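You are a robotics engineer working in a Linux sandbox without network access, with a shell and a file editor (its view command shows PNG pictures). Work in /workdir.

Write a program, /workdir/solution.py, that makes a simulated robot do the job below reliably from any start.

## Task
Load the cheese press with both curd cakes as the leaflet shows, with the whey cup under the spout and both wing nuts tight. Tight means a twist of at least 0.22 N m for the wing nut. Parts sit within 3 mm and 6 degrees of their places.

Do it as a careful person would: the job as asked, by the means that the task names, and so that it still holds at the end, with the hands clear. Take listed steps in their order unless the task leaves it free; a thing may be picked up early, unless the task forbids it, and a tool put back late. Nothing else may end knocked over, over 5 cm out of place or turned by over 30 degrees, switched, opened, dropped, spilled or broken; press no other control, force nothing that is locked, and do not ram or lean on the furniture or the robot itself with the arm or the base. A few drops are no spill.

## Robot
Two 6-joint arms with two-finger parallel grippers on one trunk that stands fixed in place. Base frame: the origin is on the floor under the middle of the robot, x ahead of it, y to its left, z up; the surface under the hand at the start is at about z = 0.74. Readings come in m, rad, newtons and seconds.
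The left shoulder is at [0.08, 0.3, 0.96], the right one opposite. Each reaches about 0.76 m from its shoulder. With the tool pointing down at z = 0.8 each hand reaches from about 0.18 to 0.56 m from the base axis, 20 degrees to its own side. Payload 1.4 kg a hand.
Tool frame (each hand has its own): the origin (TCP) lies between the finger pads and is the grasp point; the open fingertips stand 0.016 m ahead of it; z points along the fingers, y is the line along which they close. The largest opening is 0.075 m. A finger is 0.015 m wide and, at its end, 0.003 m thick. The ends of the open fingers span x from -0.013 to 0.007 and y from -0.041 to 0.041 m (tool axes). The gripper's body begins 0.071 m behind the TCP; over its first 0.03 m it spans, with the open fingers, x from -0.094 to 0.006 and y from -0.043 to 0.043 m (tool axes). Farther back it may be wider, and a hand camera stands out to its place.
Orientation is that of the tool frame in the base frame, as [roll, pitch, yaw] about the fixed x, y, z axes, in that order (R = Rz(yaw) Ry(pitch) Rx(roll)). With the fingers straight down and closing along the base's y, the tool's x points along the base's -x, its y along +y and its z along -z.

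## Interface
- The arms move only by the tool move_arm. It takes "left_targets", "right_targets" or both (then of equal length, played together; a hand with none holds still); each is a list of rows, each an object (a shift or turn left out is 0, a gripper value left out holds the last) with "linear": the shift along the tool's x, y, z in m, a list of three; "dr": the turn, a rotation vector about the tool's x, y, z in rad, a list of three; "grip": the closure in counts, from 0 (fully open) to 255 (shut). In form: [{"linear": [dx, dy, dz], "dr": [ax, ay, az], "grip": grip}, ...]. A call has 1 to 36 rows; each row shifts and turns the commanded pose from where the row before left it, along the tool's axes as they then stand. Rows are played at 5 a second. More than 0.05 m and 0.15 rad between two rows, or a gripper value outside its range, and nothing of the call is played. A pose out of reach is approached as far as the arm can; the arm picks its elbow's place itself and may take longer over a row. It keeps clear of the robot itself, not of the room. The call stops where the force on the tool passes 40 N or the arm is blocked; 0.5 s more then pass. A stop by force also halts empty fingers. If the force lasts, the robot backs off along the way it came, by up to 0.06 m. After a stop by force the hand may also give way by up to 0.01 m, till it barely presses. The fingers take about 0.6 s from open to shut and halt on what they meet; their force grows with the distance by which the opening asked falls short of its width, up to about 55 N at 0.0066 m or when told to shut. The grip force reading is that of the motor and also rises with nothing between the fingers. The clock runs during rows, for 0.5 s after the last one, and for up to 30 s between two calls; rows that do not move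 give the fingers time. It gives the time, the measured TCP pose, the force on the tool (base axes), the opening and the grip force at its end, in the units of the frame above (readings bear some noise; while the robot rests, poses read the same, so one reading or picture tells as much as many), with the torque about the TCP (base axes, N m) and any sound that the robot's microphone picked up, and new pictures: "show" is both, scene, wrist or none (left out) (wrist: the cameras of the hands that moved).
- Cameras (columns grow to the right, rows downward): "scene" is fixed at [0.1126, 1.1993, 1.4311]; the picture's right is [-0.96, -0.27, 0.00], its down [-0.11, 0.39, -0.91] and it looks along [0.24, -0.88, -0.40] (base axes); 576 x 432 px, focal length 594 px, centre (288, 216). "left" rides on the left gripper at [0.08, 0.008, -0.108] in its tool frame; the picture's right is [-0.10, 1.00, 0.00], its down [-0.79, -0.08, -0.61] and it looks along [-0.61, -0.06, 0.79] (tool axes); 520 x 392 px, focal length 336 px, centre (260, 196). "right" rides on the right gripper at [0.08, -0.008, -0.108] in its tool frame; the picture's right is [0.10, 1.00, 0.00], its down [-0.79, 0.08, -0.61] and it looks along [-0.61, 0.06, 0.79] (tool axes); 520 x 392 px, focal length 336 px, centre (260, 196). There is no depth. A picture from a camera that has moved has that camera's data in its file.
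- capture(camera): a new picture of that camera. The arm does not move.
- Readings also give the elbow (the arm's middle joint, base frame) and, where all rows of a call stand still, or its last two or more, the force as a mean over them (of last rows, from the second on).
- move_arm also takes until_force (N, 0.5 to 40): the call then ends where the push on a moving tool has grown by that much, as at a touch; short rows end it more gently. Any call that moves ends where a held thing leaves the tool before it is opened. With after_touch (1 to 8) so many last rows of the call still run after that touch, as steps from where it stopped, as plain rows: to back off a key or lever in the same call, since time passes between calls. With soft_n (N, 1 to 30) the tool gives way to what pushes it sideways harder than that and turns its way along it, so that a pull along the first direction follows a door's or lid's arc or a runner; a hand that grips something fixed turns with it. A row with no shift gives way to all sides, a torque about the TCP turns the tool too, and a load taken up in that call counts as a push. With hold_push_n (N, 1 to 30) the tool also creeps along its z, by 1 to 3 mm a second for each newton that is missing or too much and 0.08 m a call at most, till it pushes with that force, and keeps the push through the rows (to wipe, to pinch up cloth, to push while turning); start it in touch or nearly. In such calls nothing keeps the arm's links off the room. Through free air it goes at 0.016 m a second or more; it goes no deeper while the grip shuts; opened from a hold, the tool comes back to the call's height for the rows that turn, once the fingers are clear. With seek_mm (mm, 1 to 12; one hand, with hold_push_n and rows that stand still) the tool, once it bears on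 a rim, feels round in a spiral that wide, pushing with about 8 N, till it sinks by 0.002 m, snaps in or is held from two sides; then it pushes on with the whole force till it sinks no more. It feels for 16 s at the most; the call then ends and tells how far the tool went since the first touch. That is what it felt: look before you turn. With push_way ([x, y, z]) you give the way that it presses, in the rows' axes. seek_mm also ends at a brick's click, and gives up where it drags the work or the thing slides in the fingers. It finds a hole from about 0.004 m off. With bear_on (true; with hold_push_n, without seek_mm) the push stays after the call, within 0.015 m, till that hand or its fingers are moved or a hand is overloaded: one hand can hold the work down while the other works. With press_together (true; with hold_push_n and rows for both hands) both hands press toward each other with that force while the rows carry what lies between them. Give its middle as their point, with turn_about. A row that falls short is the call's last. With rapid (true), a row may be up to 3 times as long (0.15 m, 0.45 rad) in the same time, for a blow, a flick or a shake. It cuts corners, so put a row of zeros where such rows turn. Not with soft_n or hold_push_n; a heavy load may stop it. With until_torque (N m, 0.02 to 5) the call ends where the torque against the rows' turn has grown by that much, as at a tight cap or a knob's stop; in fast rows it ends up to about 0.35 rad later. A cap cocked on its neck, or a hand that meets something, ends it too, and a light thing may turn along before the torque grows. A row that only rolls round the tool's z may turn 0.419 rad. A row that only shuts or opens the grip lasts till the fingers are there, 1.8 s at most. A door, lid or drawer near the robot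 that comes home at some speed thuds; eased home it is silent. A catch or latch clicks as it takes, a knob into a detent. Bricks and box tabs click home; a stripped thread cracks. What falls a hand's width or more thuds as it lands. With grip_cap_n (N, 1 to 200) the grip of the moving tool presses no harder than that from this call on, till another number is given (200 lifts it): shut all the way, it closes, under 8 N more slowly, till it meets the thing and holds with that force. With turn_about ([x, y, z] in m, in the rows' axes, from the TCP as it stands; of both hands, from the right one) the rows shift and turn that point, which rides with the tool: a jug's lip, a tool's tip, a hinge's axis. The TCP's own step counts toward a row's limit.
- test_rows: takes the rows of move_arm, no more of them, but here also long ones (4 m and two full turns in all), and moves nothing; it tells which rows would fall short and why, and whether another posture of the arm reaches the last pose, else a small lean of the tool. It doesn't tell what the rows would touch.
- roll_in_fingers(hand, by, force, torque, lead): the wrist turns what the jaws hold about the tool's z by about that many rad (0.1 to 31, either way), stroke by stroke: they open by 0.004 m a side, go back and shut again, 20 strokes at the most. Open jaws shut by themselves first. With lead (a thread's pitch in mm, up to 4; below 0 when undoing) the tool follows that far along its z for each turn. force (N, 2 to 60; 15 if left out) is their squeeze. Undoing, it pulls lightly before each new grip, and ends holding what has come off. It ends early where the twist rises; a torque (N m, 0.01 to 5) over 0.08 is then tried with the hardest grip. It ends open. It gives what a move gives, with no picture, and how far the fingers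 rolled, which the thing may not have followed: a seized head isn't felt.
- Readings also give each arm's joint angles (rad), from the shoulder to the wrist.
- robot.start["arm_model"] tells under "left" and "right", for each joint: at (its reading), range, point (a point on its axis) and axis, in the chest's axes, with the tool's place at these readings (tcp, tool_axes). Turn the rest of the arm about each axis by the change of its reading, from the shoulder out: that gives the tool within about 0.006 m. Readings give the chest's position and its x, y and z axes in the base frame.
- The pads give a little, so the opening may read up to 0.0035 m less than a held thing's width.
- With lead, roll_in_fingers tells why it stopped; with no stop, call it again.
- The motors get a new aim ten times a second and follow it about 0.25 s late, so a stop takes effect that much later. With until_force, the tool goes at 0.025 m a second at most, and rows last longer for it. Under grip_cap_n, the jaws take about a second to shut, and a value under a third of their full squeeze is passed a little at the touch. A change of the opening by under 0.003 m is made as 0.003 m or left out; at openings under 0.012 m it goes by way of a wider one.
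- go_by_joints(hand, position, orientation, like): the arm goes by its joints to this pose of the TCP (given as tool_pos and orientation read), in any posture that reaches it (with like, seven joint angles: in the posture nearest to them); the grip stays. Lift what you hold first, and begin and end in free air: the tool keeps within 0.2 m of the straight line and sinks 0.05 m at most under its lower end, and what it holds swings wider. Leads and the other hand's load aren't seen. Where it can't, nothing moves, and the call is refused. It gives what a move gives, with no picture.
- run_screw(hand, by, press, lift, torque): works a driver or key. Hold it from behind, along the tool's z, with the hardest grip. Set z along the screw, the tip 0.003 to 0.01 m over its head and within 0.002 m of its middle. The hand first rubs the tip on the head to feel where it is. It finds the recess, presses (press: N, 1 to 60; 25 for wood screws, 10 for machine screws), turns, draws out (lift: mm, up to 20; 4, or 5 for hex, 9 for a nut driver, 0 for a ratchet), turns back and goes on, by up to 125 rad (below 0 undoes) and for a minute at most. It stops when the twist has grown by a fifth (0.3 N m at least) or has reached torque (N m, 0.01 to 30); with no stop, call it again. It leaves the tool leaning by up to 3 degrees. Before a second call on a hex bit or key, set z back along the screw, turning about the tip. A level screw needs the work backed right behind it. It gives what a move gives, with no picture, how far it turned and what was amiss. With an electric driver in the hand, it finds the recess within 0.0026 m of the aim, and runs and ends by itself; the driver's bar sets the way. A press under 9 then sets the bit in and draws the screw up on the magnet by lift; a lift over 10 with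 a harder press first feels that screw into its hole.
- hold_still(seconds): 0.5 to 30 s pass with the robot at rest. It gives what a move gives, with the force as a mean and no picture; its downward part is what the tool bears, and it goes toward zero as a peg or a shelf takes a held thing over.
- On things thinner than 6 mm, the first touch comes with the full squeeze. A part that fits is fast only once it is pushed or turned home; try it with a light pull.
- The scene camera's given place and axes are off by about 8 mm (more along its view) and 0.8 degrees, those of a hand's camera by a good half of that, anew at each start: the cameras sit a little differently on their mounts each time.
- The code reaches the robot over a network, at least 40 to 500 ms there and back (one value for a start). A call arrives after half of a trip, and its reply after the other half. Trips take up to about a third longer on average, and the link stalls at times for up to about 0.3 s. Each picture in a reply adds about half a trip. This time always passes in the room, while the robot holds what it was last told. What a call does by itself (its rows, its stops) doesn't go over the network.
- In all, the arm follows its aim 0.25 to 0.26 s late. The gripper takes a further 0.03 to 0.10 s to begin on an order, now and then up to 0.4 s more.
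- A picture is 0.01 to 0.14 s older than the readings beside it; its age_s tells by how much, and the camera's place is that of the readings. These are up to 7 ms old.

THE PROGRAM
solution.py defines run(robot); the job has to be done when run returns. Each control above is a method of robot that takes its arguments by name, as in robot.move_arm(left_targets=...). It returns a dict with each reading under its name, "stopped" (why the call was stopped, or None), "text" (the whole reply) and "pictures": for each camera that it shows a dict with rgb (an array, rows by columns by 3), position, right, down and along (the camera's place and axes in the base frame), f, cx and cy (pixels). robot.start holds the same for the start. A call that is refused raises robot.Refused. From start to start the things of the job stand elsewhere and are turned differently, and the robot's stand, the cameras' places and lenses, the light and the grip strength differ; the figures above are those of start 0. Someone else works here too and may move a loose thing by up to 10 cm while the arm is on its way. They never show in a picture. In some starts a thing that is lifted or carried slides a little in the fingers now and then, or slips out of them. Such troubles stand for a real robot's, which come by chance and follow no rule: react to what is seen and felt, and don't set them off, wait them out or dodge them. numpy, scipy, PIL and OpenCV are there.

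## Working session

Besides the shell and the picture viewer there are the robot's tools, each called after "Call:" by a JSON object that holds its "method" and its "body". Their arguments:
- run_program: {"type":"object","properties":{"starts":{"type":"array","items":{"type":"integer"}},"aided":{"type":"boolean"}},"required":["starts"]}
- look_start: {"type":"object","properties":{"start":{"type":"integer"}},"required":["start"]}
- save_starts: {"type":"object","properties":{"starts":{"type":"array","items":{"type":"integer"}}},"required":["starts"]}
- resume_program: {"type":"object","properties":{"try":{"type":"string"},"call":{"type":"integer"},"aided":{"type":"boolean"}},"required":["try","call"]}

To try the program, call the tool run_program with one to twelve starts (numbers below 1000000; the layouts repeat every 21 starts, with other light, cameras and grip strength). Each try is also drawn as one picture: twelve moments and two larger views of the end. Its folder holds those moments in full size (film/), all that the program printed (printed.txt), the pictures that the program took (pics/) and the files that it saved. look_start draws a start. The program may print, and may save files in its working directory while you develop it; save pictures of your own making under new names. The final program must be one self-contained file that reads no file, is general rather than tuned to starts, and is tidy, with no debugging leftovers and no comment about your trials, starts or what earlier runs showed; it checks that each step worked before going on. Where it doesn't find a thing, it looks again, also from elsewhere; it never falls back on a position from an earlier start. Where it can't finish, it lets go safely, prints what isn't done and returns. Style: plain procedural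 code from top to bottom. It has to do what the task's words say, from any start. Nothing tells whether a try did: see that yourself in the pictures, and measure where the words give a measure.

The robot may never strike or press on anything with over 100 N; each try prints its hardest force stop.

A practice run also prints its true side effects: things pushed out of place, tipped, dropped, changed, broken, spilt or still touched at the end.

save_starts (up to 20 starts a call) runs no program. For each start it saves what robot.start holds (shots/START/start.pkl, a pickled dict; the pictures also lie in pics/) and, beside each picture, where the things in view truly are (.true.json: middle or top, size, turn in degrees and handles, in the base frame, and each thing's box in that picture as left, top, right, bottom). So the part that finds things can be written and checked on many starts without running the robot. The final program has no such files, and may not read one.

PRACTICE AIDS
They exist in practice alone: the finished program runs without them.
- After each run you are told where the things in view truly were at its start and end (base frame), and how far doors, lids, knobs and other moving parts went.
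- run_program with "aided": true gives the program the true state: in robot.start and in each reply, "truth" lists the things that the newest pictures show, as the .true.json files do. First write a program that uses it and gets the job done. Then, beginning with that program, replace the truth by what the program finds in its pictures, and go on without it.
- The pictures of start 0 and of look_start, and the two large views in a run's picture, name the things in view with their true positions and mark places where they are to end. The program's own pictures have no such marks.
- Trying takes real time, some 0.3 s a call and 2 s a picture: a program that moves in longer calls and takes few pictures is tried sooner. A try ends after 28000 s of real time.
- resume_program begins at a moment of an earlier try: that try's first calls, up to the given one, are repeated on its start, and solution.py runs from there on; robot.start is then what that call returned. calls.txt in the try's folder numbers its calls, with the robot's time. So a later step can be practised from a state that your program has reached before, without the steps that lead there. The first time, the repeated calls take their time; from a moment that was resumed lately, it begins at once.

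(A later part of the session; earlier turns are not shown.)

```bash
cd /workdir/dev/src; cat 10_head.py 20_shapes.py 25_parts.py
```

```text
"""Load the cheese press: cup, pan, moulds, cakes, followers, bar and wing nuts.

The hand cameras do all the measuring.  The edges of simple solid models are fitted to each
picture, and one Kalman filter keeps the places of the parts together with the errors of the
arms and of the camera mounts.  Units are metres, radians and newtons.
"""
import heapq
from types import SimpleNamespace as Record

import cv2
import numpy as np
from numpy.linalg import inv, norm
from scipy.spatial import ConvexHull
from scipy.spatial.transform import Rotation

TABLE = 0.74
OPEN = 0.075
JOINTS = [0, 1, 3, 4, 5, 6]
UP = np.array([0.0, 0.0, 1.0])

world = Record()


class Trouble(Exception):
    """A step that did not work."""


# ---------------------------------------------------------------- rigid motions

def frame(position=(0, 0, 0), turn=(0, 0, 0)):
    pose = np.eye(4)
    pose[:3, :3] = Rotation.from_rotvec(turn).as_matrix()
    pose[:3, 3] = position
    return pose


def upright(x, y, z, yaw=0.0):
    return frame((x, y, z), (0, 0, yaw))


def leaning(position, heading, lean, spin=0.0):
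    """Tool pose whose fingers lean from straight down toward the heading."""
    return (frame(position, (0, 0, heading)) @ frame(turn=(0, np.pi - lean, 0))
            @ frame(turn=(0, 0, spin)))


def shifted(pose, by):
    pose = np.array(pose)
    pose[..., :3, 3] += by
    return pose


def carry(pose, points):
    return points @ np.swapaxes(pose[..., :3, :3], -1, -2) + pose[..., None, :3, 3]


def turn_of(matrix):
    return Rotation.from_matrix(matrix[..., :3, :3]).as_rotvec()


def yaw_of(pose):
    return np.arctan2(pose[1, 0], pose[0, 0])


def tilt_of(pose):
    return np.arccos(np.clip(pose[2, 2], -1, 1))


def wrapped(angle, period=2 * np.pi):
    return (angle + period / 2) % period - period / 2


def unit(vectors):
    return vectors / np.maximum(norm(vectors, axis=-1, keepdims=True), 1e-12)


def cross_matrix(v):
    return np.cross(np.eye(3), v)


def adjoint(pose):
    rot = pose[:3, :3]
    return np.block([[rot, cross_matrix(pose[:3, 3]) @ rot], [np.zeros((3, 3)), rot]])


# ---------------------------------------------------------------- solid models

def block(corners, lines=()):
    """A convex solid, with the polylines of it that show in pictures."""
    corners = np.array(corners, float)
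    hull = ConvexHull(corners)
    return Record(planes=np.unique(hull.equations.round(6), axis=0), faces=corners[hull.simplices],
                  lines=[np.array(line, float) for line in lines])


def box(x0, x1, y0, y1, z0, z1, shows='tsb'):
    """Shows its top, side and bottom edges as the letters say."""
    ring = [(x0, y0), (x1, y0), (x1, y1), (x0, y1), (x0, y0)]
    top, bottom = [(x, y, z1) for x, y in ring], [(x, y, z0) for x, y in ring]
    lines = [top] * ('t' in shows) + [bottom] * ('b' in shows)
    return block(top + bottom, lines + list(zip(top[1:], bottom[1:])) * ('s' in shows))


def circle(x, y, radius, z, count=48):
    angle = np.linspace(0, 2 * np.pi, count + 1)
    return np.c_[x + radius * np.cos(angle), y + radius * np.sin(angle), z + 0 * angle]


def tube(x, y, inner, outer, z0, z1, shows='tsb'):
    """An upright tube; besides the letters of a box, i is its inner rim and f its inner foot."""
    rims = dict(t=(outer, z1), b=(outer, z0), i=(inner, z1), f=(inner, z0))
    return Record(size=(x, y, inner, outer, z0, z1), sides='s' in shows,
                  lines=[circle(x, y, *rims[key]) for key in shows if key in rims])


def along_lines(lines, step):
    """Evenly spaced points on polylines, and the directions there."""
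    points, ways = [np.zeros((0, 3))], [np.zeros((0, 3))]
    for line in lines:
        legs = np.diff(line, axis=0)
        ends = np.r_[0, np.cumsum(norm(legs, axis=1))]
        count = max(1, round(ends[-1] / step))
        at = (np.arange(count) + 0.5) * ends[-1] / count
        leg = np.searchsorted(ends, at) - 1
        points.append(line[leg] + unit(legs[leg]) * (at - ends[leg])[:, None])
        ways.append(unit(legs[leg]))
    return np.vstack(points), np.vstack(ways)


def skin_of(solid, step):
    """Points that cover the outside of a solid."""
    if hasattr(solid, 'size'):
        x, y, _, outer, z0, z1 = solid.size
        return np.vstack([circle(x, y, outer, z, int(6.3 * outer / step) + 4)
                          for z in np.linspace(z0, z1, int((z1 - z0) / step) + 2)])
    count = int(np.ptp(solid.faces, axis=1).max() / step) + 2
    mix = np.array([(a, b, count - a - b) for a in range(count + 1) for b in range(count + 1 - a)])
    points = (mix @ solid.faces / count).reshape(-1, 3)
    points = points[np.unique(np.round(points / step), axis=0, return_index=True)[1]]
    return np.vstack([points, np.unique(solid.faces.reshape(-1, 3), axis=0)])


def model(*solids, step=0.009):
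    blocks = [s.planes for s in solids if hasattr(s, 'planes')]
    most = max([len(planes) for planes in blocks], default=1)
    points, ways = along_lines([line for s in solids for line in s.lines], 0.001)
    skin = np.vstack([skin_of(s, step) for s in solids])
    return Record(
        planes=np.array([np.resize(planes, (most, 4)) for planes in blocks]).reshape(-1, most, 4),
        tubes=np.array([s.size for s in solids if hasattr(s, 'size')]).reshape(-1, 6),
        round=[s.size for s in solids if getattr(s, 'sides', False)],
        points=points, ways=ways, skin=skin, low=skin.min(0), high=skin.max(0))


def outline(shape, eye):
    """Edge points and their directions, with the sides of round solids as the eye sees them."""
    lines = []
    for x, y, _, outer, z0, z1 in shape.round:
        toward = np.arctan2(eye[1] - y, eye[0] - x)
        spread = np.arccos(min(1, outer / np.hypot(eye[0] - x, eye[1] - y)))
        for angle in (toward - spread, toward + spread):
            foot = (x + outer * np.cos(angle), y + outer * np.sin(angle))
            lines.append(np.array([(*foot, z0), (*foot, z1)]))
    points, ways = along_lines(lines, 0.001)
    return np.vstack([shape.points, points]), np.vstack([shape.ways, ways])


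def covered(shape, points, eye, grow):
    """Which points the shape, grown a little, hides from the eye."""
    ray = eye - points
    normals, level = shape.planes[..., :3], shape.planes[..., 3] - grow
    rate = np.tensordot(ray, normals, (1, 2)) + 1e-12
    cut = -(np.tensordot(points, normals, (1, 2)) + level) / rate
    inside = np.where(rate > 0, cut, 1).min(2, initial=1) - np.where(rate < 0, cut, 0).max(2, initial=0)

    x, y, inner, outer, z0, z1 = shape.tubes.T
    ends = (np.stack([z0 - grow, z1 + grow])[:, None] - points[:, 2:]) / (ray[:, 2:] + 1e-12)
    first, last = np.maximum(ends.min(0), 0), np.minimum(ends.max(0), 1)
    dx, dy = points[:, :1] - x, points[:, 1:2] - y
    flat = ray[:, :1] ** 2 + ray[:, 1:2] ** 2 + 1e-12
    nearest = -(dx * ray[:, :1] + dy * ray[:, 1:2]) / flat
    chords = []
    for radius in (outer + grow, np.maximum(inner - grow, 0) * (inner > 0)):
        half = np.sqrt(np.maximum(nearest ** 2 - (dx ** 2 + dy ** 2 - radius ** 2) / flat, 0))
        chords.append(np.maximum(np.minimum(last, nearest + half) - np.maximum(first, nearest - half), 0))
    return np.hstack([inside, chords[0] - chords[1]]).max(1) * norm(ray, axis=1) > 0.0003


def distance(shape, points):
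    """Distance of points from the shape; negative inside."""
    to_blocks = (np.tensordot(points, shape.planes[..., :3], (1, 2)) + shape.planes[..., 3]).max(2)
    x, y, inner, outer, z0, z1 = shape.tubes.T
    radius = np.hypot(points[:, :1] - x, points[:, 1:2] - y)
    side = np.maximum(radius - outer, np.where(inner > 0, inner - radius, -1))
    end = np.maximum(z0 - points[:, 2:], points[:, 2:] - z1)
    to_tubes = np.where(np.minimum(side, end) > 0, np.hypot(side, end), np.maximum(side, end))
    return np.hstack([to_blocks, to_tubes]).min(1)


# ---------------------------------------------------------------- the parts and the hand

BED = 0.060
ROD_Y = 0.100
ROD_TOP = 0.208
CUP_X = -0.0896
MOULD_Y = 0.040
SIDES = (1, -1)

PRESS = model(
    box(-0.1245, 0.062, -0.135, 0.135, 0, 0.0085, 'tb'),
    box(-0.058, 0.058, -0.125, 0.125, 0.0415, BED),
    tube(CUP_X, 0, 0.0255, 0.031, 0.0085, 0.0145, 'tbif'),
    *[box(-0.05, 0.05, s * 0.1 - 0.015, s * 0.1 + 0.015, 0.0085, 0.0415, '') for s in SIDES],
    *[tube(0, s * ROD_Y, 0, 0.004, BED, ROD_TOP, 'ts') for s in SIDES],
    *[tube(0, s * ROD_Y, 0, 0.0084, BED, BED + 0.001, 't') for s in SIDES],
    *[tube(a * x, s * y, 0, 0.0027, BED, BED + 0.0076, 'sb')
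      for a in SIDES for s in SIDES for x, y in ((0.0487, 0.055), (0.027, 0.0876))])

PAN = model(
    box(-0.0435, 0.0435, -0.083, 0.083, 0, 0.004, 't'),
    box(0.0405, 0.0435, -0.083, 0.083, 0.004, 0.018, 't'),
    box(-0.0755, -0.0435, -0.0113, 0.0113, 0.002, 0.004, 't'),
    *[box(-0.0435, 0.0435, s * 0.080, s * 0.083, 0.004, 0.018, 't') for s in SIDES],
    *[box(-0.0435, -0.0405, s * 0.012, s * 0.083, 0.004, 0.018, 't') for s in SIDES],
    *[box(-0.0755, -0.0435, s * 0.0095, s * 0.0113, 0.004, 0.012, 't') for s in SIDES],
    *[tube(0, s * MOULD_Y, 0.031, 0.034, 0.004, 0.008, 'tif') for s in SIDES])

WING = np.array([(8, 2.7), (15.9, 5.2), (22, 14.2), (20.4, 21), (18, 22), (11.3, 19.9), (8, 12)]) / 1000
WINGS = [[[(s * x, y, z) for x, z in WING] for y in (-0.0019, 0.0019)] for s in SIDES]

SHAPES = dict(
    press=PRESS,
    pan=PAN,
    cup=model(tube(0, 0, 0.0217, 0.0241, 0, 0.043, 'sb'), tube(0, 0, 0.0217, 0.0246, 0.043, 0.044, 'ti'),
              tube(0, 0, 0, 0.022, 0, 0.002, '')),
    mould=model(tube(0, 0, 0.0281, 0.0296, 0, 0.070, 'tsbi'), tube(0, 0, 0, 0.0281, 0, 0.002, '')),
    board=model(box(-0.085, 0.085, -0.045, 0.045, 0, 0.012)),
    cake=model(tube(0, 0, 0, 0.0255, 0.003, 0.042, 's'), tube(0, 0, 0, 0.023, 0, 0.045, 'tb')),
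    follower=model(tube(0, 0, 0, 0.026, 0.001, 0.0118), tube(0, 0, 0, 0.011, 0.0142, 0.054),
                   tube(0, 0, 0, 0.0105, 0, 0.014, '')),
    bar=model(box(-0.12, 0.12, -0.016, 0.016, 0, 0.016),
              *[tube(s * ROD_Y, 0, 0, 0.0045, 0.0159, 0.016, 't') for s in SIDES]),
    nut=model(tube(0, 0, 0.004, 0.009, 0, 0.012, 'tsbi'), *[block(np.vstack(faces), faces) for faces in WINGS]))

# A finger as (x, y, z) from its gripping face: its thick straight back and its thin slanted edge.
FINGER_BACK = np.array([(6.5, 2.6, 15.5), (6.7, 3.0, 11.5), (6.7, 4.3, 6.5), (6.7, 6.2, -3.5),
                        (6.7, 7.8, -14.5), (6.7, 12.5, -24), (6.7, 15.5, -32.5),
                        (6.7, 18.4, -39.5), (6.7, 21.3, -45.5), (6.7, 24.7, -53.5)]) / 1000
FINGER_EDGE = np.array([(6.5, 0.2, 15.8), (-3, 0.2, 15.5), (-6.1, 0.1, 13.5), (-8.8, 0.1, 10.2),
                        (-14.6, 0, 4.5), (-19.5, 0.3, -1.8), (-25, 0.7, -7.5), (-32.4, 1, -16),
                        (-40, 1.5, -24.2), (-50, 2.2, -34.5)]) / 1000
FINGER_TIP = np.vstack([FINGER_BACK[:5], FINGER_EDGE[:8], [(0.0067, 0, -0.016), (-0.0324, 0.004, -0.016)]])
FINGER_ROOT = np.vstack([FINGER_BACK[4:], FINGER_EDGE[7:], [(0.0067, 0, -0.016), (0.0067, 0.002, -0.066),
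                         (0.0067, 0.025, -0.066), (-0.088, 0.003, -0.066), (-0.088, 0.015, -0.066)]])
FINGERS = [model(block(FINGER_TIP * (1, s, 1), [FINGER_EDGE * (1, s, 1), FINGER_BACK * (1, s, 1)]),
                 block(FINGER_ROOT * (1, s, 1)), step=0.007) for s in SIDES]
PALM = model(box(-0.094, 0.006, -0.048, 0.048, -0.101, -0.064, ''),
             tube(-0.044, 0, 0, 0.032, -0.2, -0.101, ''),
             box(-0.145, -0.075, -0.032, 0.032, -0.205, -0.135, ''), step=0.018)
CAMERA = model(box(0.068, 0.108, -0.024, 0.024, -0.138, -0.098, ''),
               box(-0.015, 0.07, -0.01, 0.01, -0.132, -0.112, ''), step=0.014)
```

```bash
cd /workdir/dev/src; cat 30_arm.py 40_vision.py
```

```text
# ---------------------------------------------------------------- arm kinematics

# An arm's unknowns in the filter: joint offsets, sag under gravity, what these two leave over
# in the present posture, how the arm stands on the trunk, and how the camera sits on the hand.
OFFSET, SAG, PLAY, STAND, MOUNT = [slice(k, k + 6) for k in range(0, 30, 6)]
PLAY_SPREAD = np.array([1, 1, 1.2, 1.5, 1.5, 1.5]) / 1000
ARM_SPREAD = np.r_[10, 15, 15, 40, 25, 45, 0, 15, 15, 25, 30, 0, 1000 * PLAY_SPREAD,
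                   4, 2.5, 2, 4, 9, 0, 4, 4, 6, 8, 8, 8] / 1000
ARM_USUAL = np.r_[[0] * 6, 0, 19, 5, 88, 0, 0, [0] * 10, -15, [0] * 7] / 1000


def add_unknowns(spread):
    """Make room in the filter; returns the indices of the new unknowns."""
    first = len(world.cov)
    world.cov = np.pad(world.cov, (0, len(spread)))
    world.cov[first:, first:] = np.diag(np.square(spread))
    return np.arange(first, len(world.cov))


def make_arm(name, side):
    given = world.reading['arm_model'][name]
    chest = np.array(world.reading['chest position'])
    axes = unit(np.array(given['axis'])[JOINTS])
    points = np.array(given['point'])[JOINTS] + chest
    screws = np.zeros((6, 4, 4))
    screws[:, :3, :3] = [cross_matrix(axis) for axis in axes]
    screws[:, :3, 3] = np.cross(points, axes)
    along = unit(np.array([-0.6093, -0.0597 * side, 0.7907]))
    right = unit(np.array([-0.098 * side, 1, 0]))
    mount = frame((0.0808, 0.008 * side, -0.1082), turn_of(np.c_[right, np.cross(along, right), along]))
    at = np.array(given['at'])[JOINTS]
    return Record(
        name=name, side=side, base=points[0], axes=axes, points=points, screws=screws, at=at,
        zero=frame(np.array(given['tcp']) + chest, turn_of(np.array(given['tool_axes']).T)),
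        limits=np.array(given['range'])[JOINTS].T, mount=mount, errors=ARM_USUAL.copy(),
        index=add_unknowns(ARM_SPREAD), stand=np.eye(4), q=at, aim=at, opening=OPEN, held=None,
        bias=np.array([0, -4, -4, 0, 0, 0]) / 1000, slack=np.array([7.5, 25, 16, 21, 16, 13]) / 1000)


def chain(arm, q):
    """Tool pose at joint angles, and the tool's shift and turn for each joint."""
    angle = (q - arm.at)[..., None, None]
    links = np.eye(4) + np.sin(angle) * arm.screws + (1 - np.cos(angle)) * (arm.screws @ arm.screws)
    links[..., 0, :, :] = arm.stand @ links[..., 0, :, :]
    for joint in range(1, 6):
        links[..., joint, :, :] = links[..., joint - 1, :, :] @ links[..., joint, :, :]
    pose = links[..., 5, :, :] @ arm.zero
    axes = (links[..., :3, :3] @ arm.axes[..., None])[..., 0]
    points = (links[..., :3, :3] @ arm.points[..., None])[..., 0] + links[..., :3, 3]
    shifts = np.cross(axes, pose[..., None, :3, 3] - points)
    return pose, np.swapaxes(np.concatenate([shifts, axes], -1), -1, -2)


def gravity_levers(arm, q):
    pose, rates = chain(arm, q)
    middle = pose[..., :3, :3] @ (-0.044, 0, -0.12)
    return -rates[..., 2, :] - np.cross(np.swapaxes(rates[..., 3:, :], -1, -2), middle[..., None, :])[..., 2]


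def joint_errors(arm, q):
    return arm.errors[OFFSET] + arm.errors[SAG] * gravity_levers(arm, q) + arm.errors[PLAY]


def joints_of(arm):
    """The true joint angles, as far as they are known."""
    return arm.q + joint_errors(arm, arm.q)


def tool_of(arm):
    return chain(arm, joints_of(arm))[0]


def mount_of(arm):
    return arm.mount @ frame(*arm.errors[MOUNT].reshape(2, 3))


def tool_twists(arm):
    """How the tool shifts and turns, in its own axes, with each unknown of the filter."""
    pose, rates = chain(arm, joints_of(arm))
    rates = np.kron(np.eye(2), pose[:3, :3].T) @ rates
    twists = np.zeros((6, len(world.cov)))
    twists[:, arm.index[:STAND.stop]] = np.hstack([rates, rates * gravity_levers(arm, arm.q), rates,
                                                   adjoint(inv(pose) @ frame(arm.base))])
    return twists


def solve_joints(arm, poses, near=None):
    """Joint angles for tool poses, and how far each is from the nearest limit (< 0: no solution)."""
    poses = np.reshape(poses, (-1, 4, 4))
    if near is None:
        wrist = carry(poses, np.array([[-0.044, 0, -0.166]]))[:, 0] - arm.base
        near = np.tile([0, 0.4, 1.5, 0.6, 1.57, 0], (len(poses), 1))
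        near[:, 0] = np.arctan2(wrist[:, 1], wrist[:, 0]) * arm.axes[0, 2]
    q = np.broadcast_to(near, (len(poses), 6)).copy()
    low, high = arm.limits + np.outer((0.26, 0), np.eye(6)[2])
    weight = np.array([1, 1, 1, 0.25, 0.25, 0.25])
    for _ in range(25):
        now, rates = chain(arm, q)
        miss = np.c_[poses[:, :3, 3] - now[:, :3, 3], turn_of(poses @ np.swapaxes(now * (1, 1, 1, 0), 1, 2))] * weight
        if np.abs(miss).max() < 1e-5:
            break
        rates = rates * weight[:, None]
        across = np.swapaxes(rates, 1, 2)
        step = np.linalg.solve(across @ rates + 2e-5 * np.eye(6), across @ miss[..., None])[..., 0]
        q = np.clip(q + step / np.maximum(1, np.abs(step).max(1, keepdims=True) / 0.4), low, high)
    room = np.minimum(q - low - (0, 0, 0.1, 0, 0, 0), high - q).min(1) - 0.06
    return q, np.where(norm(miss, axis=1) < 3e-4, room, -1.0)


def take_reading(reading):
    """Note the joints and grips of a reply; a changed posture loosens what is known of the play."""
    world.reading = reading
    for arm in world.arms:
        q = np.array(reading[arm.name + '_joint angles'])[JOINTS]
        change = np.abs(q - arm.q)
        kept = np.exp(-norm(change) - 0.15 * np.minimum(change / 0.004, 1) ** 2)
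        play = arm.index[PLAY]
        world.cov[play] *= kept[:, None]
        world.cov[:, play] *= kept
        world.cov[play, play] += (1 - kept ** 2) * PLAY_SPREAD ** 2
        arm.errors[PLAY] *= kept
        arm.q, arm.opening = q, reading[arm.name + '_grip_width']


# ---------------------------------------------------------------- things

def add_thing(kind, pose, spread):
    thing = Record(kind=kind, shape=SHAPES[kind], pose=pose, holder=None, index=add_unknowns(spread),
                   done=False, share=None)
    world.things.append(thing)
    return thing


def reset_thing(thing, pose, spread, holder=None):
    """Forget what was known: the pose is in the holder's tool frame, or in the base frame."""
    thing.pose, thing.holder = pose, holder
    world.cov[thing.index] = 0
    world.cov[:, thing.index] = 0
    world.cov[np.ix_(thing.index, thing.index)] = np.diag(np.square(spread)) if np.ndim(spread) == 1 else spread


def place_of(thing):
    return tool_of(thing.holder) @ thing.pose if thing.holder else thing.pose


def thing_twists(thing):
    twists = np.zeros((6, len(world.cov)))
    twists[:, thing.index] = np.eye(6)
    return twists + adjoint(inv(thing.pose)) @ tool_twists(thing.holder) if thing.holder else twists


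def loosen(thing, spread, axes=np.eye(4)):
    """Allow for a thing having moved by about so much, along and about the axes of a frame in it."""
    moves = adjoint(axes) * spread
    world.cov[np.ix_(thing.index, thing.index)] += moves @ moves.T


def hand_over(thing, holder):
    """From now on the thing rides with this arm, or stands free."""
    twists, place = thing_twists(thing), place_of(thing)
    if thing.holder:
        thing.holder.held = None
    thing.holder, thing.pose = holder, place
    if holder:
        holder.held, thing.pose = thing, inv(tool_of(holder)) @ place
        twists -= adjoint(inv(thing.pose)) @ tool_twists(holder)
    change = np.eye(len(world.cov))
    change[thing.index] = twists
    world.cov = change @ world.cov @ change.T


def hand_parts(opening):
    """The solids of a hand in its tool frame."""
    fingers = [(shape, frame((0, s * opening / 2, 0))) for shape, s in zip(FINGERS, SIDES)]
    return fingers + [(PALM, np.eye(4)), (CAMERA, np.eye(4))]


def correct(change):
    for arm in world.arms:
        arm.errors += change[arm.index]
        arm.stand = frame(arm.base) @ frame(*arm.errors[STAND].reshape(2, 3)) @ frame(-arm.base)
    for thing in world.things:
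        thing.pose = thing.pose @ frame(*change[thing.index].reshape(2, 3))


# ---------------------------------------------------------------- fitting models to pictures

MISFIT = np.diag(np.square([0.00015] * 3 + [0.001] * 3))
SLIPPED = np.array([0.004, 0.0005, 0.004, 0.03, 0.1, 0.03])
NUDGED = np.array([0.005, 0.005, 0, 0, 0, 0.08])
WAYS = 8


def make_view(arm, picture):
    """A picture with maps of its edges in eight directions: sharp, wider and widest."""
    rgb = np.asarray(picture['rgb'], np.float32)
    soft = cv2.GaussianBlur(rgb, (0, 0), 0.9)
    gx, gy = cv2.Sobel(soft, -1, 1, 0, scale=0.125), cv2.Sobel(soft, -1, 0, 1, scale=0.125)
    xx, xy, yy = [(a * b).sum(2) for a, b in ((gx, gx), (gx, gy), (gy, gy))]
    maps = [[], [], []]
    for angle in np.arange(WAYS) * np.pi / WAYS:
        lead = float(np.cos(2 * angle)) * (xx - yy) + float(2 * np.sin(2 * angle)) * xy
        edge = np.maximum(lead / np.sqrt(xx + yy + 4) - 0.5, 0)
        edge /= edge + 5
        for level, size in zip(maps, (1, 3, 7)):
            level.append(cv2.GaussianBlur(cv2.dilate(edge, np.ones((size, size))), (0, 0), 0.3 + 0.35 * size))
    warm = np.clip((np.log((soft[..., 0] + 8) / (soft[..., 2] + 8)) - 0.15) / 0.25, 0, 1)
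    white = np.clip((soft.min(2) / np.percentile(soft.min(2), 70) - 1) / 0.5, 0, 1) * (1 - warm)
    return Record(arm=arm, q=arm.q, opening=arm.opening, image=cv2.GaussianBlur(rgb, (0, 0), 0.6),
                  maps=np.array(maps), colours=dict(warm=warm, cold=1 - warm, white=white),
                  focal=picture['f'], centre=np.array([picture['cx'], picture['cy']]) - 0.5,
                  size=np.array(rgb.shape[1::-1]))


def camera_of(view):
    return chain(view.arm, view.q + joint_errors(view.arm, view.q))[0] @ mount_of(view.arm)


def project(view, points):
    return view.focal * points[..., :2] / np.maximum(points[..., 2:], 0.02) + view.centre


def in_picture(view, pixels, border):
    return ((pixels > border) & (pixels < view.size - 1 - border)).all(-1)


def image_edges(view, seen, points, ways):
    """Pixels and normals of edge points, and how the pixels move with the pose."""
    nudges = np.eye(6)[:, None] * 1e-6
    pixels = project(view, carry(seen, points))
    tangent = unit(project(view, carry(seen, points + 1e-5 * ways)) - pixels)
    moved = project(view, carry(seen, points + nudges[..., :3] + np.cross(nudges[..., 3:], points)))
    return pixels, tangent[:, ::-1] * (-1, 1), np.moveaxis(moved - pixels, 0, 2) / 1e-6


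def blockers(view, apart_from):
    """All solids that may hide something, in the camera's frame, with a margin for each."""
    from_base = inv(camera_of(view))
    found = [(t.shape, from_base @ place_of(t), 0.0005) for t in world.things if t is not apart_from]
    for arm in world.arms:
        if arm is view.arm:
            found += [(shape, inv(mount_of(arm)) @ at, 0.001) for shape, at in hand_parts(view.opening)[:3]]
        else:
            found += [(shape, from_base @ tool_of(arm) @ at, 0.003) for shape, at in hand_parts(arm.opening)]
    return found


def visible_edges(view, shape, seen, others):
    """Edge points of a shape that show in the view, a few pixels apart."""
    eye = inv(seen)[:3, 3]
    points, ways = outline(shape, eye)
    ahead = carry(seen, points)
    pixels = project(view, ahead)
    length = norm(project(view, carry(seen, points + 0.001 * ways)) - pixels, axis=1)
    keep = np.diff(np.floor(np.cumsum(length) / 4), prepend=0) > 0
    keep &= (ahead[:, 2] > 0.04) & in_picture(view, pixels, 4)
    keep[keep] = ~covered(shape, points[keep], eye, -0.0001)
    for other, at, margin in others:
        keep[keep] = ~covered(other, carry(inv(at), ahead[keep]), inv(at)[:3, 3], margin)
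    return points[keep], ways[keep]


def way_index(normals):
    return np.round(np.arctan2(normals[:, 1], normals[:, 0]) * WAYS / np.pi).astype(int) % WAYS


def search_pose(view, pixels, normals, rates, prior):
    """Coarse fit: draw poses from the prior and close in on those whose edges meet the picture's."""
    chosen = np.linspace(0, len(pixels) - 1, min(len(pixels), 160)).astype(int)
    pixels, way, rates = pixels[chosen], way_index(normals[chosen]), rates[chosen]
    values, vectors = np.linalg.eigh(prior)
    rates = rates @ (vectors * np.sqrt(np.maximum(values, 0)))
    random = np.random.default_rng(0)
    draws = 1.3 * random.normal(size=(2500, 6))
    for _ in range(6):
        scatter = np.sqrt(np.mean(np.var(draws[:100] @ rates.reshape(-1, 6).T, axis=0)))
        at = np.clip(np.round(pixels + np.tensordot(draws, rates, (1, 2))), 0, view.size - 1).astype(int)
        score = view.maps[int(scatter > 2.5) + int(scatter > 7), way, at[..., 1], at[..., 0]].mean(1)
        best = draws[np.argsort(0.004 * (draws ** 2).sum(1) - score)[:30]]
        draws = np.vstack([best[random.integers(0, 30, 700)], best])
        draws[:700] += 0.6 * random.normal(size=(700, 30)) @ (best - best.mean(0)) / np.sqrt(30)
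    return vectors * np.sqrt(np.maximum(values, 0)) @ best[:5].mean(0)


def find_edges(view, pixels, normals, reach):
    """How far along its normal each point is from an edge, and how clear that edge is."""
    steps = np.arange(-reach - 1.5, reach + 1.6, 0.5)
    strip = 0
    for aside in (-1.3, 0, 1.3):
        at = pixels[:, None] + steps[:, None] * normals[:, None] + aside * normals[:, None, ::-1] * (1, -1)
        strip = strip + cv2.remap(view.image, at.astype(np.float32), None, cv2.INTER_CUBIC,
                                  borderMode=cv2.BORDER_REPLICATE) / 3
    slope = norm(strip[:, 2:] - strip[:, :-2], axis=2)
    before, here, after = slope[:, :-2], slope[:, 1:-1], slope[:, 2:]
    clear = np.where((here >= before) & (here > after) & (here > 3), here / (here + 12), 0)
    offset = steps[2:-2] + 0.25 * (before - after) / np.minimum(before - 2 * here + after, -1e-6)
    best = (clear * np.exp(-2 * (steps[2:-2] / reach) ** 2)).argmax(1)[:, None]
    offset, clear = [np.take_along_axis(a, best, 1)[:, 0] for a in (offset, clear)]
    return np.where(clear > 0, offset, 0), clear


def fit_edges(view, shape, seen, prior, others):
    """Fit the pose of a shape in the camera's frame; None if too little of it is in view."""
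    def posed(x):
        return seen @ frame(x[:3], x[3:])

    x = np.zeros(6)
    for stage, reach in enumerate((0, 4, 3, 2.5, 2, 2)):
        if stage in (0, 1, 3):
            points, ways = visible_edges(view, shape, posed(x), others)
            if len(points) < 12:
                return None
        pixels, normals, rates = image_edges(view, posed(x), points, ways)
        across = np.einsum('ni,nij->nj', normals, rates)
        if stage == 0:
            if np.mean(across @ prior * across) * 6 > 1.5:
                x = search_pose(view, pixels, normals, rates, prior)
            continue
        offset, clear = find_edges(view, pixels, normals, reach)
        wanted, miss = offset + across @ x, offset
        for _ in range(4):
            weight = clear / (1 + (miss * 4 / reach) ** 2) ** 2
            info, pull = across.T * weight @ across, across.T * weight @ wanted
            x = prior @ np.linalg.solve(np.eye(6) + info @ prior, pull)
            miss = wanted - across @ x
    return Record(info=info, pull=pull, x=x, pose=posed(x), count=len(points), pixels=pixels,
                  share=np.mean(np.minimum(2 * clear, 1) * (np.abs(miss) < 1)),
                  surprise=np.sqrt(max(x @ (pull - info @ x), 0)))


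def camera_twists(arm, seen, twists):
    """How the pose of something in a camera's frame changes with each unknown."""
    camera = adjoint(inv(mount_of(arm))) @ tool_twists(arm)
    camera[:, arm.index[MOUNT]] += np.eye(6)
    return twists - adjoint(inv(seen)) @ camera


def learn(fit, twists):
    """Kalman update from a fit."""
    spread = twists @ world.cov
    gain = spread.T @ inv(np.eye(6) + fit.info @ (spread @ twists.T + MISFIT))
    world.cov -= gain @ fit.info @ spread
    world.cov = (world.cov + world.cov.T) / 2
    correct(gain @ fit.pull)


def measure(view, thing, least=0.55):
    """Update the filter from one thing in a view; gives the share of its edges that was found.
    A thing that fits badly where it should be is tried again as if it had shifted."""
    seen = inv(camera_of(view)) @ place_of(thing)
    twists = camera_twists(view.arm, seen, thing_twists(thing))
    prior, others = twists @ world.cov @ twists.T + MISFIT, blockers(view, thing)
    fit = fit_edges(view, thing.shape, seen, prior, others)
    if fit is None:
        return None
    if (fit.share < 0.72 or fit.surprise > 3.5) and fit.count > 40 and thing.kind != 'press':
        spread, axes = (SLIPPED, inv(thing.pose)) if thing.holder else (NUDGED, np.eye(4))
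        moves = adjoint(axes) * spread
        again = fit_edges(view, thing.shape, seen, prior + moves @ moves.T, others)
        if again and again.share > max(least + 0.1, fit.share + 0.1 * (fit.surprise < 3.5) - 0.03):
            loosen(thing, spread, axes)
            fit = again
    if fit.share < least or fit.surprise > 5:
        return 0.0 if fit.count > 40 else None
    learn(fit, twists)
    return fit.share


def measure_fingers(view):
    """The camera's mount follows from where the open fingers show."""
    arm = view.arm
    lines = [line * (1, s, 1) + (0, s * view.opening / 2, 0) for s in SIDES for line in (FINGER_EDGE[1:], FINGER_BACK)]
    shape = model(block(np.eye(4, 3) * 0.001, lines))
    seen = inv(mount_of(arm))
    twists = camera_twists(arm, seen, tool_twists(arm))
    fit = fit_edges(view, shape, seen, twists @ world.cov @ twists.T + MISFIT, [])
    if fit is None or fit.share < 0.45:
        return False
    learn(fit, twists)
    return True
```

```bash
cd /workdir/dev/src; cat 45_search.py 50_motion.py 60_look.py
```

```text
# ---------------------------------------------------------------- searching the table

CELL = 0.003
PLAN = np.stack(np.meshgrid(np.arange(0.15, 0.85, CELL), np.arange(-0.7, 0.7, CELL), indexing='ij'), -1)


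def rectangle(x, y, z):
    return np.array([(x, y, z), (-x, y, z), (-x, -y, z), (x, -y, z), (x, y, z)])


def pattern(lines, colour, spots, period=0.0):
    """What marks a part from above: level edges, spots of a colour, and its turn of symmetry."""
    points, ways = along_lines(lines, sum(norm(np.diff(line, axis=0), axis=1).sum() for line in lines) / 48)
    return Record(points=points, ways=ways, colour=colour, spots=np.array(spots, float), period=period)


PATTERNS = dict(
    press=pattern([rectangle(0.058, 0.125, BED), rectangle(0.1245, 0.135, 0.0085)[1:3],
                   circle(CUP_X, 0, 0.028, 0.0145)], 'warm', rectangle(0.04, 0.08, BED), np.pi / 2),
    board=pattern([rectangle(0.085, 0.045, 0.012)], 'warm', rectangle(0.078, 0.038, 0.012), np.pi),
    cake=pattern([circle(0, 0, 0.0245, 0.044)], 'white', circle(0, 0, 0.016, 0.045, 6)),
    mould=pattern([circle(0, 0, 0.0285, 0.070)], 'cold', circle(0, 0, 0.02, 0.070, 6)),
    follower=pattern([circle(0, 0, 0.026, 0.0115), circle(0, 0, 0.011, 0.054)], 'warm',
                     np.vstack([circle(0, 0, 0.02, 0.0115, 5), circle(0, 0, 0.006, 0.054, 3)])),
    bar=pattern([rectangle(0.12, 0.016, 0.016)], 'warm', [(x, 0.008, 0.016) for x in np.linspace(-0.113, 0.113, 7)], np.pi),
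    pan=pattern([rectangle(0.0422, 0.0815, 0.018), *[circle(0, s * MOULD_Y, 0.032, 0.005) for s in SIDES],
                 *[np.array([(-0.074, s * 0.01, 0.011), (-0.043, s * 0.01, 0.011)]) for s in SIDES]],
                'cold', rectangle(0.03, 0.06, 0.005), 2 * np.pi),
    cup=pattern([circle(0, 0, 0.0215, 0.044)], 'cold', circle(0, 0, 0.014, 0.044, 6)),
    nut=pattern([circle(0, 0, 0.009, 0.012), rectangle(0.02, 0.002, 0.018)], 'warm',
                [(x, 0, 0.012) for x in (-0.016, -0.009, 0.009, 0.016)], np.pi))
STANDING = np.array([0.004, 0.004, 0.0001, 0.0005, 0.0005, 0.06])


def plan_layers(views, height, colour):
    """Edges in eight directions and a colour, as the views show them on a level plane."""
    sums = np.zeros((WAYS + 2, *PLAN.shape[:2]), np.float32)
    cells = np.dstack([PLAN, np.full(PLAN.shape[:2], height)])
    for view in views:
        ahead = carry(inv(camera_of(view)), cells)
        pixels = project(view, ahead)
        shown = (ahead[..., 2] > 0.06) & in_picture(view, pixels, 3) & (ahead[..., 2] < 0.6)
        for shape, at in hand_parts(view.opening)[:3]:
            to_part = inv(at) @ mount_of(view.arm)
            shown[shown] = ~covered(shape, carry(to_part, ahead[shown]), to_part[:3, 3], 0.0015)
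        column, row = np.round(pixels[shown]).astype(int).T
        by_x, by_y = [rate[shown] for rate in np.gradient(pixels, axis=(0, 1))]
        weight = np.minimum(np.abs(by_x[:, 0] * by_y[:, 1] - by_x[:, 1] * by_y[:, 0]) / 10, 1)
        for way, angle in enumerate(np.arange(WAYS) * np.pi / WAYS):
            tangent = by_x * np.cos(angle) + by_y * np.sin(angle)
            sums[way][shown] += weight * view.maps[1, way_index(tangent[:, ::-1] * (-1, 1)), row, column]
        sums[WAYS][shown] += weight * view.colours[colour][row, column]
        sums[-1][shown] += weight
    sums[:WAYS] += 0.005
    sums[WAYS] += 0.02
    return np.pad(sums[:-1] / (sums[-1] + 0.04), ((0, 0), (64, 64), (64, 64)))


def likely_places(views, kind, floor, allowed):
    """The places where the pattern of a part matches best."""
    marks = PATTERNS[kind]
    layers = {z: plan_layers(views, floor + z, marks.colour)
              for z in set(np.r_[marks.points[:, 2], marks.spots[:, 2]].round(4))}

    def mean_at(points, channels):
        total = 0
        for (i, j), z, channel in zip(np.round(points[:, :2] / CELL).astype(int) + 64, points[:, 2].round(4), channels):
            total = total + layers[z][channel, i:i + PLAN.shape[0], j:j + PLAN.shape[1]]
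        return total / len(points)

    count = int(marks.period * norm(marks.points[:, :2], axis=1).max() / 0.005) + 1
    yaws = (np.arange(count) - count // 2) * marks.period / count
    best, best_yaw = np.zeros(PLAN.shape[:2]), np.zeros(PLAN.shape[:2])
    for yaw in yaws:
        turned = upright(0, 0, 0, yaw)
        score = (mean_at(carry(turned, marks.points), way_index(carry(turned, marks.ways)))
                 * mean_at(carry(turned, marks.spots), [WAYS] * len(marks.spots)) * allowed)
        best_yaw[score > best] = yaw
        best = np.maximum(best, score)
    places = []
    for _ in range(7):
        cell = np.unravel_index(best.argmax(), best.shape)
        if best[cell] > 0.06:
            places.append((best[cell], upright(*PLAN[cell], floor, best_yaw[cell])))
        best[norm(PLAN - PLAN[cell], axis=2) < 0.012] = 0
    return places


def judge_place(views, kind, pose, slack):
    """Fit the whole model at a likely place; gives how well it matches and the better place."""
    prior = np.diag(np.square(slack * np.array([0.004, 0.004, 0.002, 0.008, 0.008, 0.04])))
    fits = []
    for view in views:
        camera = camera_of(view)
        if (inv(camera) @ pose)[2, 3] > 0.05 and len(fits) < 4:
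            hand = blockers(view, None)[:len(world.things)] + [(s, inv(mount_of(view.arm)) @ at, 0.001) for s, at in hand_parts(view.opening)[:3]]
            fit = fit_edges(view, SHAPES[kind], inv(camera) @ pose, prior, hand)
            if fit:
                fits.append((fit, camera @ fit.pose))
    if not fits:
        return 0.0, pose
    weights = np.array([fit.count for fit, _ in fits])
    share = weights @ [fit.share for fit, _ in fits] / (weights.sum() + 20)
    found = max(fits, key=lambda pair: pair[0].count * pair[0].share)[1]
    return share, upright(*found[:2, 3], pose[2, 3], yaw_of(found))


def search(views, kind, floor=TABLE, near=None, within=0.15, slack=1.0, apart_from=None):
    """Places of parts of a kind that are not known yet, the clearest first."""
    allowed = np.ones(PLAN.shape[:2], np.float32)
    if near is not None:
        allowed *= norm(PLAN - near[:2], axis=2) < within
    cells = np.c_[PLAN.reshape(-1, 2), np.full(allowed.size, floor + 0.004)]
    for thing in world.things:
        if thing is not apart_from and not thing.holder:
            local = carry(inv(thing.pose), cells)
            inside = ((local > thing.shape.low - (0.006, 0.006, 0)) & (local < thing.shape.high + (0.006, 0.006, 0))).all(1)
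            allowed[inside.reshape(allowed.shape)] = 0
    judged = []
    for score, pose in likely_places(views, kind, floor, allowed):
        by_range = sorted(views, key=lambda view: norm(camera_of(view)[:3, 3] - pose[:3, 3]))
        judged.append((*judge_place(by_range, kind, pose, slack), score))
    return sorted(judged, key=lambda pair: -pair[0])


# ---------------------------------------------------------------- moving

def play(arm, aims, grip=None, **options):
    """Send joint aims as rows, in as many calls as it takes."""
    rows = []
    for aim in aims:
        ends = chain(arm, np.array([arm.aim, aim]))[0]
        whole = inv(ends[0]) @ ends[1]
        parts = int(max(norm(whole[:3, 3]) / 0.047, norm(turn_of(whole)) / 0.14)) + 1
        poses = chain(arm, np.linspace(arm.aim, aim, parts + 1))[0]
        rows += [dict(linear=step[:3, 3].tolist(), dr=turn_of(step).tolist()) for step in inv(poses[:-1]) @ poses[1:]]
        arm.aim = aim
    if grip is not None:
        rows[0]['grip'] = grip
    for part in np.array_split(rows, (len(rows) + 35) // 36):
        take_reading(world.robot.move_arm(**{arm.name + '_targets': list(part)}, **options))
        if world.reading['stopped']:
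            arm.aim = arm.q
            raise Trouble(f"the {arm.name} arm was stopped: {world.reading['stopped']}")


def follow(arm, path, step=0.025, free=True, **options):
    """Go through true joint angles.  Each aim leads by the friction of the joints that move,
    and the last one lets them rest; what is missed in free air improves that lead."""
    goals = [arm.q] + [q - joint_errors(arm, q) for q in path]
    aims, way = [], np.zeros(6)
    for start, end in zip(goals, goals[1:]):
        before, way = way, np.where(np.abs(end - start) > 0.0006, np.sign(end - start), 0)
        if (way != before).any():
            aims.append(start + arm.bias + 0.75 * way * arm.slack)
        ends = chain(arm, np.array([start, end]))[0]
        whole = inv(ends[0]) @ ends[1]
        count = int(max(norm(whole[:3, 3]), 0.25 * norm(turn_of(whole))) / step) + 1
        aims += list(np.linspace(start, end, count + 1)[1:] + arm.bias + way * arm.slack)
    play(arm, aims + aims[-1:] * 2 + [goals[-1] + arm.bias], **options)
    miss = goals[-1] - arm.q
    if free:
        if np.abs(miss).max() > 0.06:
            raise Trouble(f'the {arm.name} arm did not get to where it was sent')
        arm.bias += 0.4 * miss * np.abs(way)
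        arm.slack = np.clip(arm.slack + 0.25 * miss * way, 0.003, 0.045)


def straight(arm, pose):
    """Joint angles along the straight way of the tool to a pose."""
    now = tool_of(arm)
    shift, turn = pose[:3, 3] - now[:3, 3], turn_of(pose @ inv(now))
    count = int(max(norm(shift), 0.2 * norm(turn)) / 0.02) + 1
    poses = [frame(now[:3, 3] + part * shift, part * turn) @ shifted(now, -now[:3, 3])
             for part in np.arange(1, count + 1) / count]
    path, room = solve_joints(arm, poses, joints_of(arm))
    if room.min() < -0.5:
        raise Trouble(f'the {arm.name} arm cannot reach that far')
    return path


def slide(arm, shift, step=0.012, **options):
    follow(arm, straight(arm, shifted(tool_of(arm), shift)), step, **options)


def settle(arm, goal, point, within, weights=(1, 1, 0.5, 0.05, 0.05, 0.03), tries=8):
    """Bring a frame that rides on the tool to its goal, with few joints and those that slip least."""
    for attempt in range(tries + 1):
        pose, rates = chain(arm, joints_of(arm))
        now = pose @ point
        miss = np.r_[goal[:3, 3] - now[:3, 3], turn_of(goal @ inv(now))] * weights
        if norm(miss) < within or attempt == tries:
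            return norm(miss) < 2 * within
        rates[:3] += np.cross(rates[3:].T, now[:3, 3] - pose[:3, 3]).T
        rates *= np.array(weights)[:, None]
        choices = []
        for used in (np.arange(1, 64)[:, None] >> np.arange(6)) & 1:
            part = rates * used
            change = np.linalg.solve(part.T @ part + 1e-5 * np.eye(6), part.T @ miss)
            choices.append((norm(part @ change - miss) ** 2 + (0.0016 * norm(part)) ** 2, change))
        follow(arm, [joints_of(arm) + min(choices, key=lambda choice: choice[0])[1]], 0.012)


def set_grip(arm, opening, force=200):
    count = int(np.clip(round(255 * (1 - opening / OPEN)), 0, 255))
    play(arm, [arm.aim] * 3, count, grip_cap_n=force)


# ---------------------------------------------------------------- keeping clear

SHELF = model(box(-0.15, 0.19, -0.42, 0.42, TABLE, 0.88, ''), step=0.1)
ROOM = 0.03


def hand_skin(opening):
    return np.vstack([carry(at, shape.skin) for shape, at in hand_parts(opening)])


def moving_skin(arm):
    load = [carry(arm.held.pose, arm.held.shape.skin)] if arm.held else []
    return np.vstack([hand_skin(arm.opening)] + load)


def obstacles(arm, *apart_from):
    """What an arm may run into, as shapes with their poses."""
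    found = [(t.shape, place_of(t)) for t in world.things if t is not arm.held and all(t is not a for a in apart_from)]
    for other in world.arms:
        if other is not arm:
            found += [(shape, tool_of(other) @ at) for shape, at in hand_parts(other.opening)]
    return found + [(SHELF, np.eye(4))]


def clearance(poses, skin, around):
    """For each tool pose, the gap between the skin and the table or the obstacles, up to ROOM."""
    points = carry(poses, skin)
    gap = np.minimum(points[..., 2].min(1) - TABLE, ROOM)
    for shape, at in around:
        corners = carry(at, np.stack(np.meshgrid(*zip(shape.low, shape.high)), -1).reshape(-1, 3))
        which, point = np.nonzero(((points > corners.min(0) - ROOM) & (points < corners.max(0) + ROOM)).all(2))
        np.minimum.at(gap, which, distance(shape, carry(inv(at), points[which, point])))
    return gap


def plan_route(arm, goal, margin):
    """Shortest clear way to joint angles, through places above and short of both ends."""
    ends = np.array([joints_of(arm), goal])
    anchors = chain(arm, np.linspace(*ends, 3))[0]
    places = []
    for anchor in anchors:
        inward = unit((arm.base - anchor[:3, 3]) * (1, 1, 0))
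        places += [shifted(anchor, up * UP + back * inward) for up in (0, 0.04, 0.09, 0.15, 0.22)
                   for back in (0, 0.05, 0.11, 0.18) if up or back]
    nodes, room = solve_joints(arm, places)
    nodes = np.vstack([ends, nodes[room > 0]])
    skin, around = moving_skin(arm), obstacles(arm)
    marks = carry(chain(arm, nodes)[0], np.array([(0, 0, 0), (0.1, 0, -0.1), (-0.05, 0.1, -0.1)]))
    lengths = norm(marks[:, None] - marks, axis=3).max(2)
    at_ends = clearance(anchors[::2], skin, around)

    def clear(a, b):
        poses = chain(arm, np.linspace(nodes[a], nodes[b], int(lengths[a, b] / 0.012) + 2))[0]
        away = norm(poses[:, None, :3, 3] - anchors[::2, :3, 3], axis=2)
        wanted = np.minimum((at_ends - 0.002 + 0.15 * away).min(1), margin)
        return all((clearance(poses[k::3], skin, around) > wanted[k::3]).all() for k in (2, 1, 0) if k < len(poses))

    queue, reached = [(0.0, 0.0, [0])], set()
    while queue:
        _, cost, route = heapq.heappop(queue)
        node = route[-1]
        if node in reached or (node and not clear(*route[-2:])):
            continue
        if node == 1:
            return nodes[route[1:]]
        reached.add(node)
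        for onward in set(range(len(nodes))) - reached:
            total = cost + lengths[node, onward] + 0.04
            heapq.heappush(queue, (total + 1.3 * lengths[onward, 1], total, route + [onward]))
    return None


def travel(arm, pose):
    goal, room = solve_joints(arm, pose)
    if room[0] < -0.5:
        raise Trouble(f'the {arm.name} arm cannot reach that far')
    for margin in (0.022, 0.012):
        route = plan_route(arm, goal[0], margin)
        if route is not None:
            return follow(arm, route)
    raise Trouble(f'the {arm.name} arm finds no clear way')


# ---------------------------------------------------------------- looking

def take_view(arm):
    return make_view(arm, world.robot.capture(camera=arm.name)['pictures'][arm.name])


def look(arm):
    """Measure all that the hand's camera shows, and note how clearly each thing is seen."""
    view = take_view(arm)
    for thing in world.things:
        thing.share = measure(view, thing)
    return view


def around_shoulder(arm, bearing, reach, height, turn, lean, spin=0.0):
    """A tool pose by its place from the shoulder; angles count toward the robot's middle."""
    heading = -arm.side * bearing
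    position = (arm.base[0] + reach * np.cos(heading), arm.base[1] + reach * np.sin(heading), height)
    return leaning(position, heading - arm.side * turn, lean, arm.side * spin)


PRESS_VIEWS = ((0.72, 0.40, 1.00, -0.45, 0.25), (0.62, 0.36, 0.98, 0.0, 0.15), (0.25, 0.40, 0.99, 0.75, 0.35),
               (0.75, 0.42, 0.96, -0.55, 0.7), (0.45, 0.37, 0.95, 0.1, 0.65, 0.3))
TABLE_VIEWS = ((0.30, 0.24, 0.99, 0.0, 0.0), (0.15, 0.44, 0.97, -0.1, 0.2), (-0.25, 0.44, 0.97, 0.0, 0.2),
               (-0.45, 0.27, 0.98, 0.0, 0.0), (-0.05, 0.33, 0.98, 0.0, 0.05))
REST = (-0.05, 0.30, 0.98, 0.0, 0.3)


def survey():
    """Calibrate each arm on the press, and take pictures of the table."""
    views = []
    for arm in world.arms:
        measure_fingers(take_view(arm))
        slide(arm, 0.1 * UP, 0.025)
        for spot in PRESS_VIEWS + TABLE_VIEWS:
            follow(arm, solve_joints(arm, around_shoulder(arm, *spot))[0])
            views.append(take_view(arm))
            measure_fingers(views[-1])
            if not world.things:
                share, pose, _ = max(search(views[-1:], 'press', slack=4), default=(0, 0, 0), key=lambda f: f[0])
                if share > 0.65:
                    add_thing('press', pose, STANDING * (6, 6, 1, 1, 1, 1))
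            if world.things:
                measure(views[-1], world.things[0], 0.65)
        follow(arm, solve_joints(arm, around_shoulder(arm, *REST))[0])
    return views


PARTS = dict(board=1, cake=2, mould=2, follower=2, bar=1, pan=1, cup=1, nut=2)


def all_of(kind):
    return [thing for thing in world.things if thing.kind == kind]


def find_parts(views):
    for kind, count in PARTS.items():
        for share, pose, score in sorted(search(views, kind, TABLE + 0.012 * (kind == 'cake')), key=lambda f: -f[0] * f[2]):
            if len(all_of(kind)) < count and pose[0, 3] < 0.72 and all(
                    norm(t.pose[:2, 3] - pose[:2, 3]) > 0.03 for t in all_of(kind)):
                add_thing(kind, pose, STANDING)


def begin(robot):
    world.robot, world.reading, world.cov, world.things = robot, robot.start, np.zeros((0, 0)), []
    world.arms = [make_arm('left', 1), make_arm('right', -1)]
    correct(np.zeros(len(world.cov)))
    take_reading(robot.start)
```

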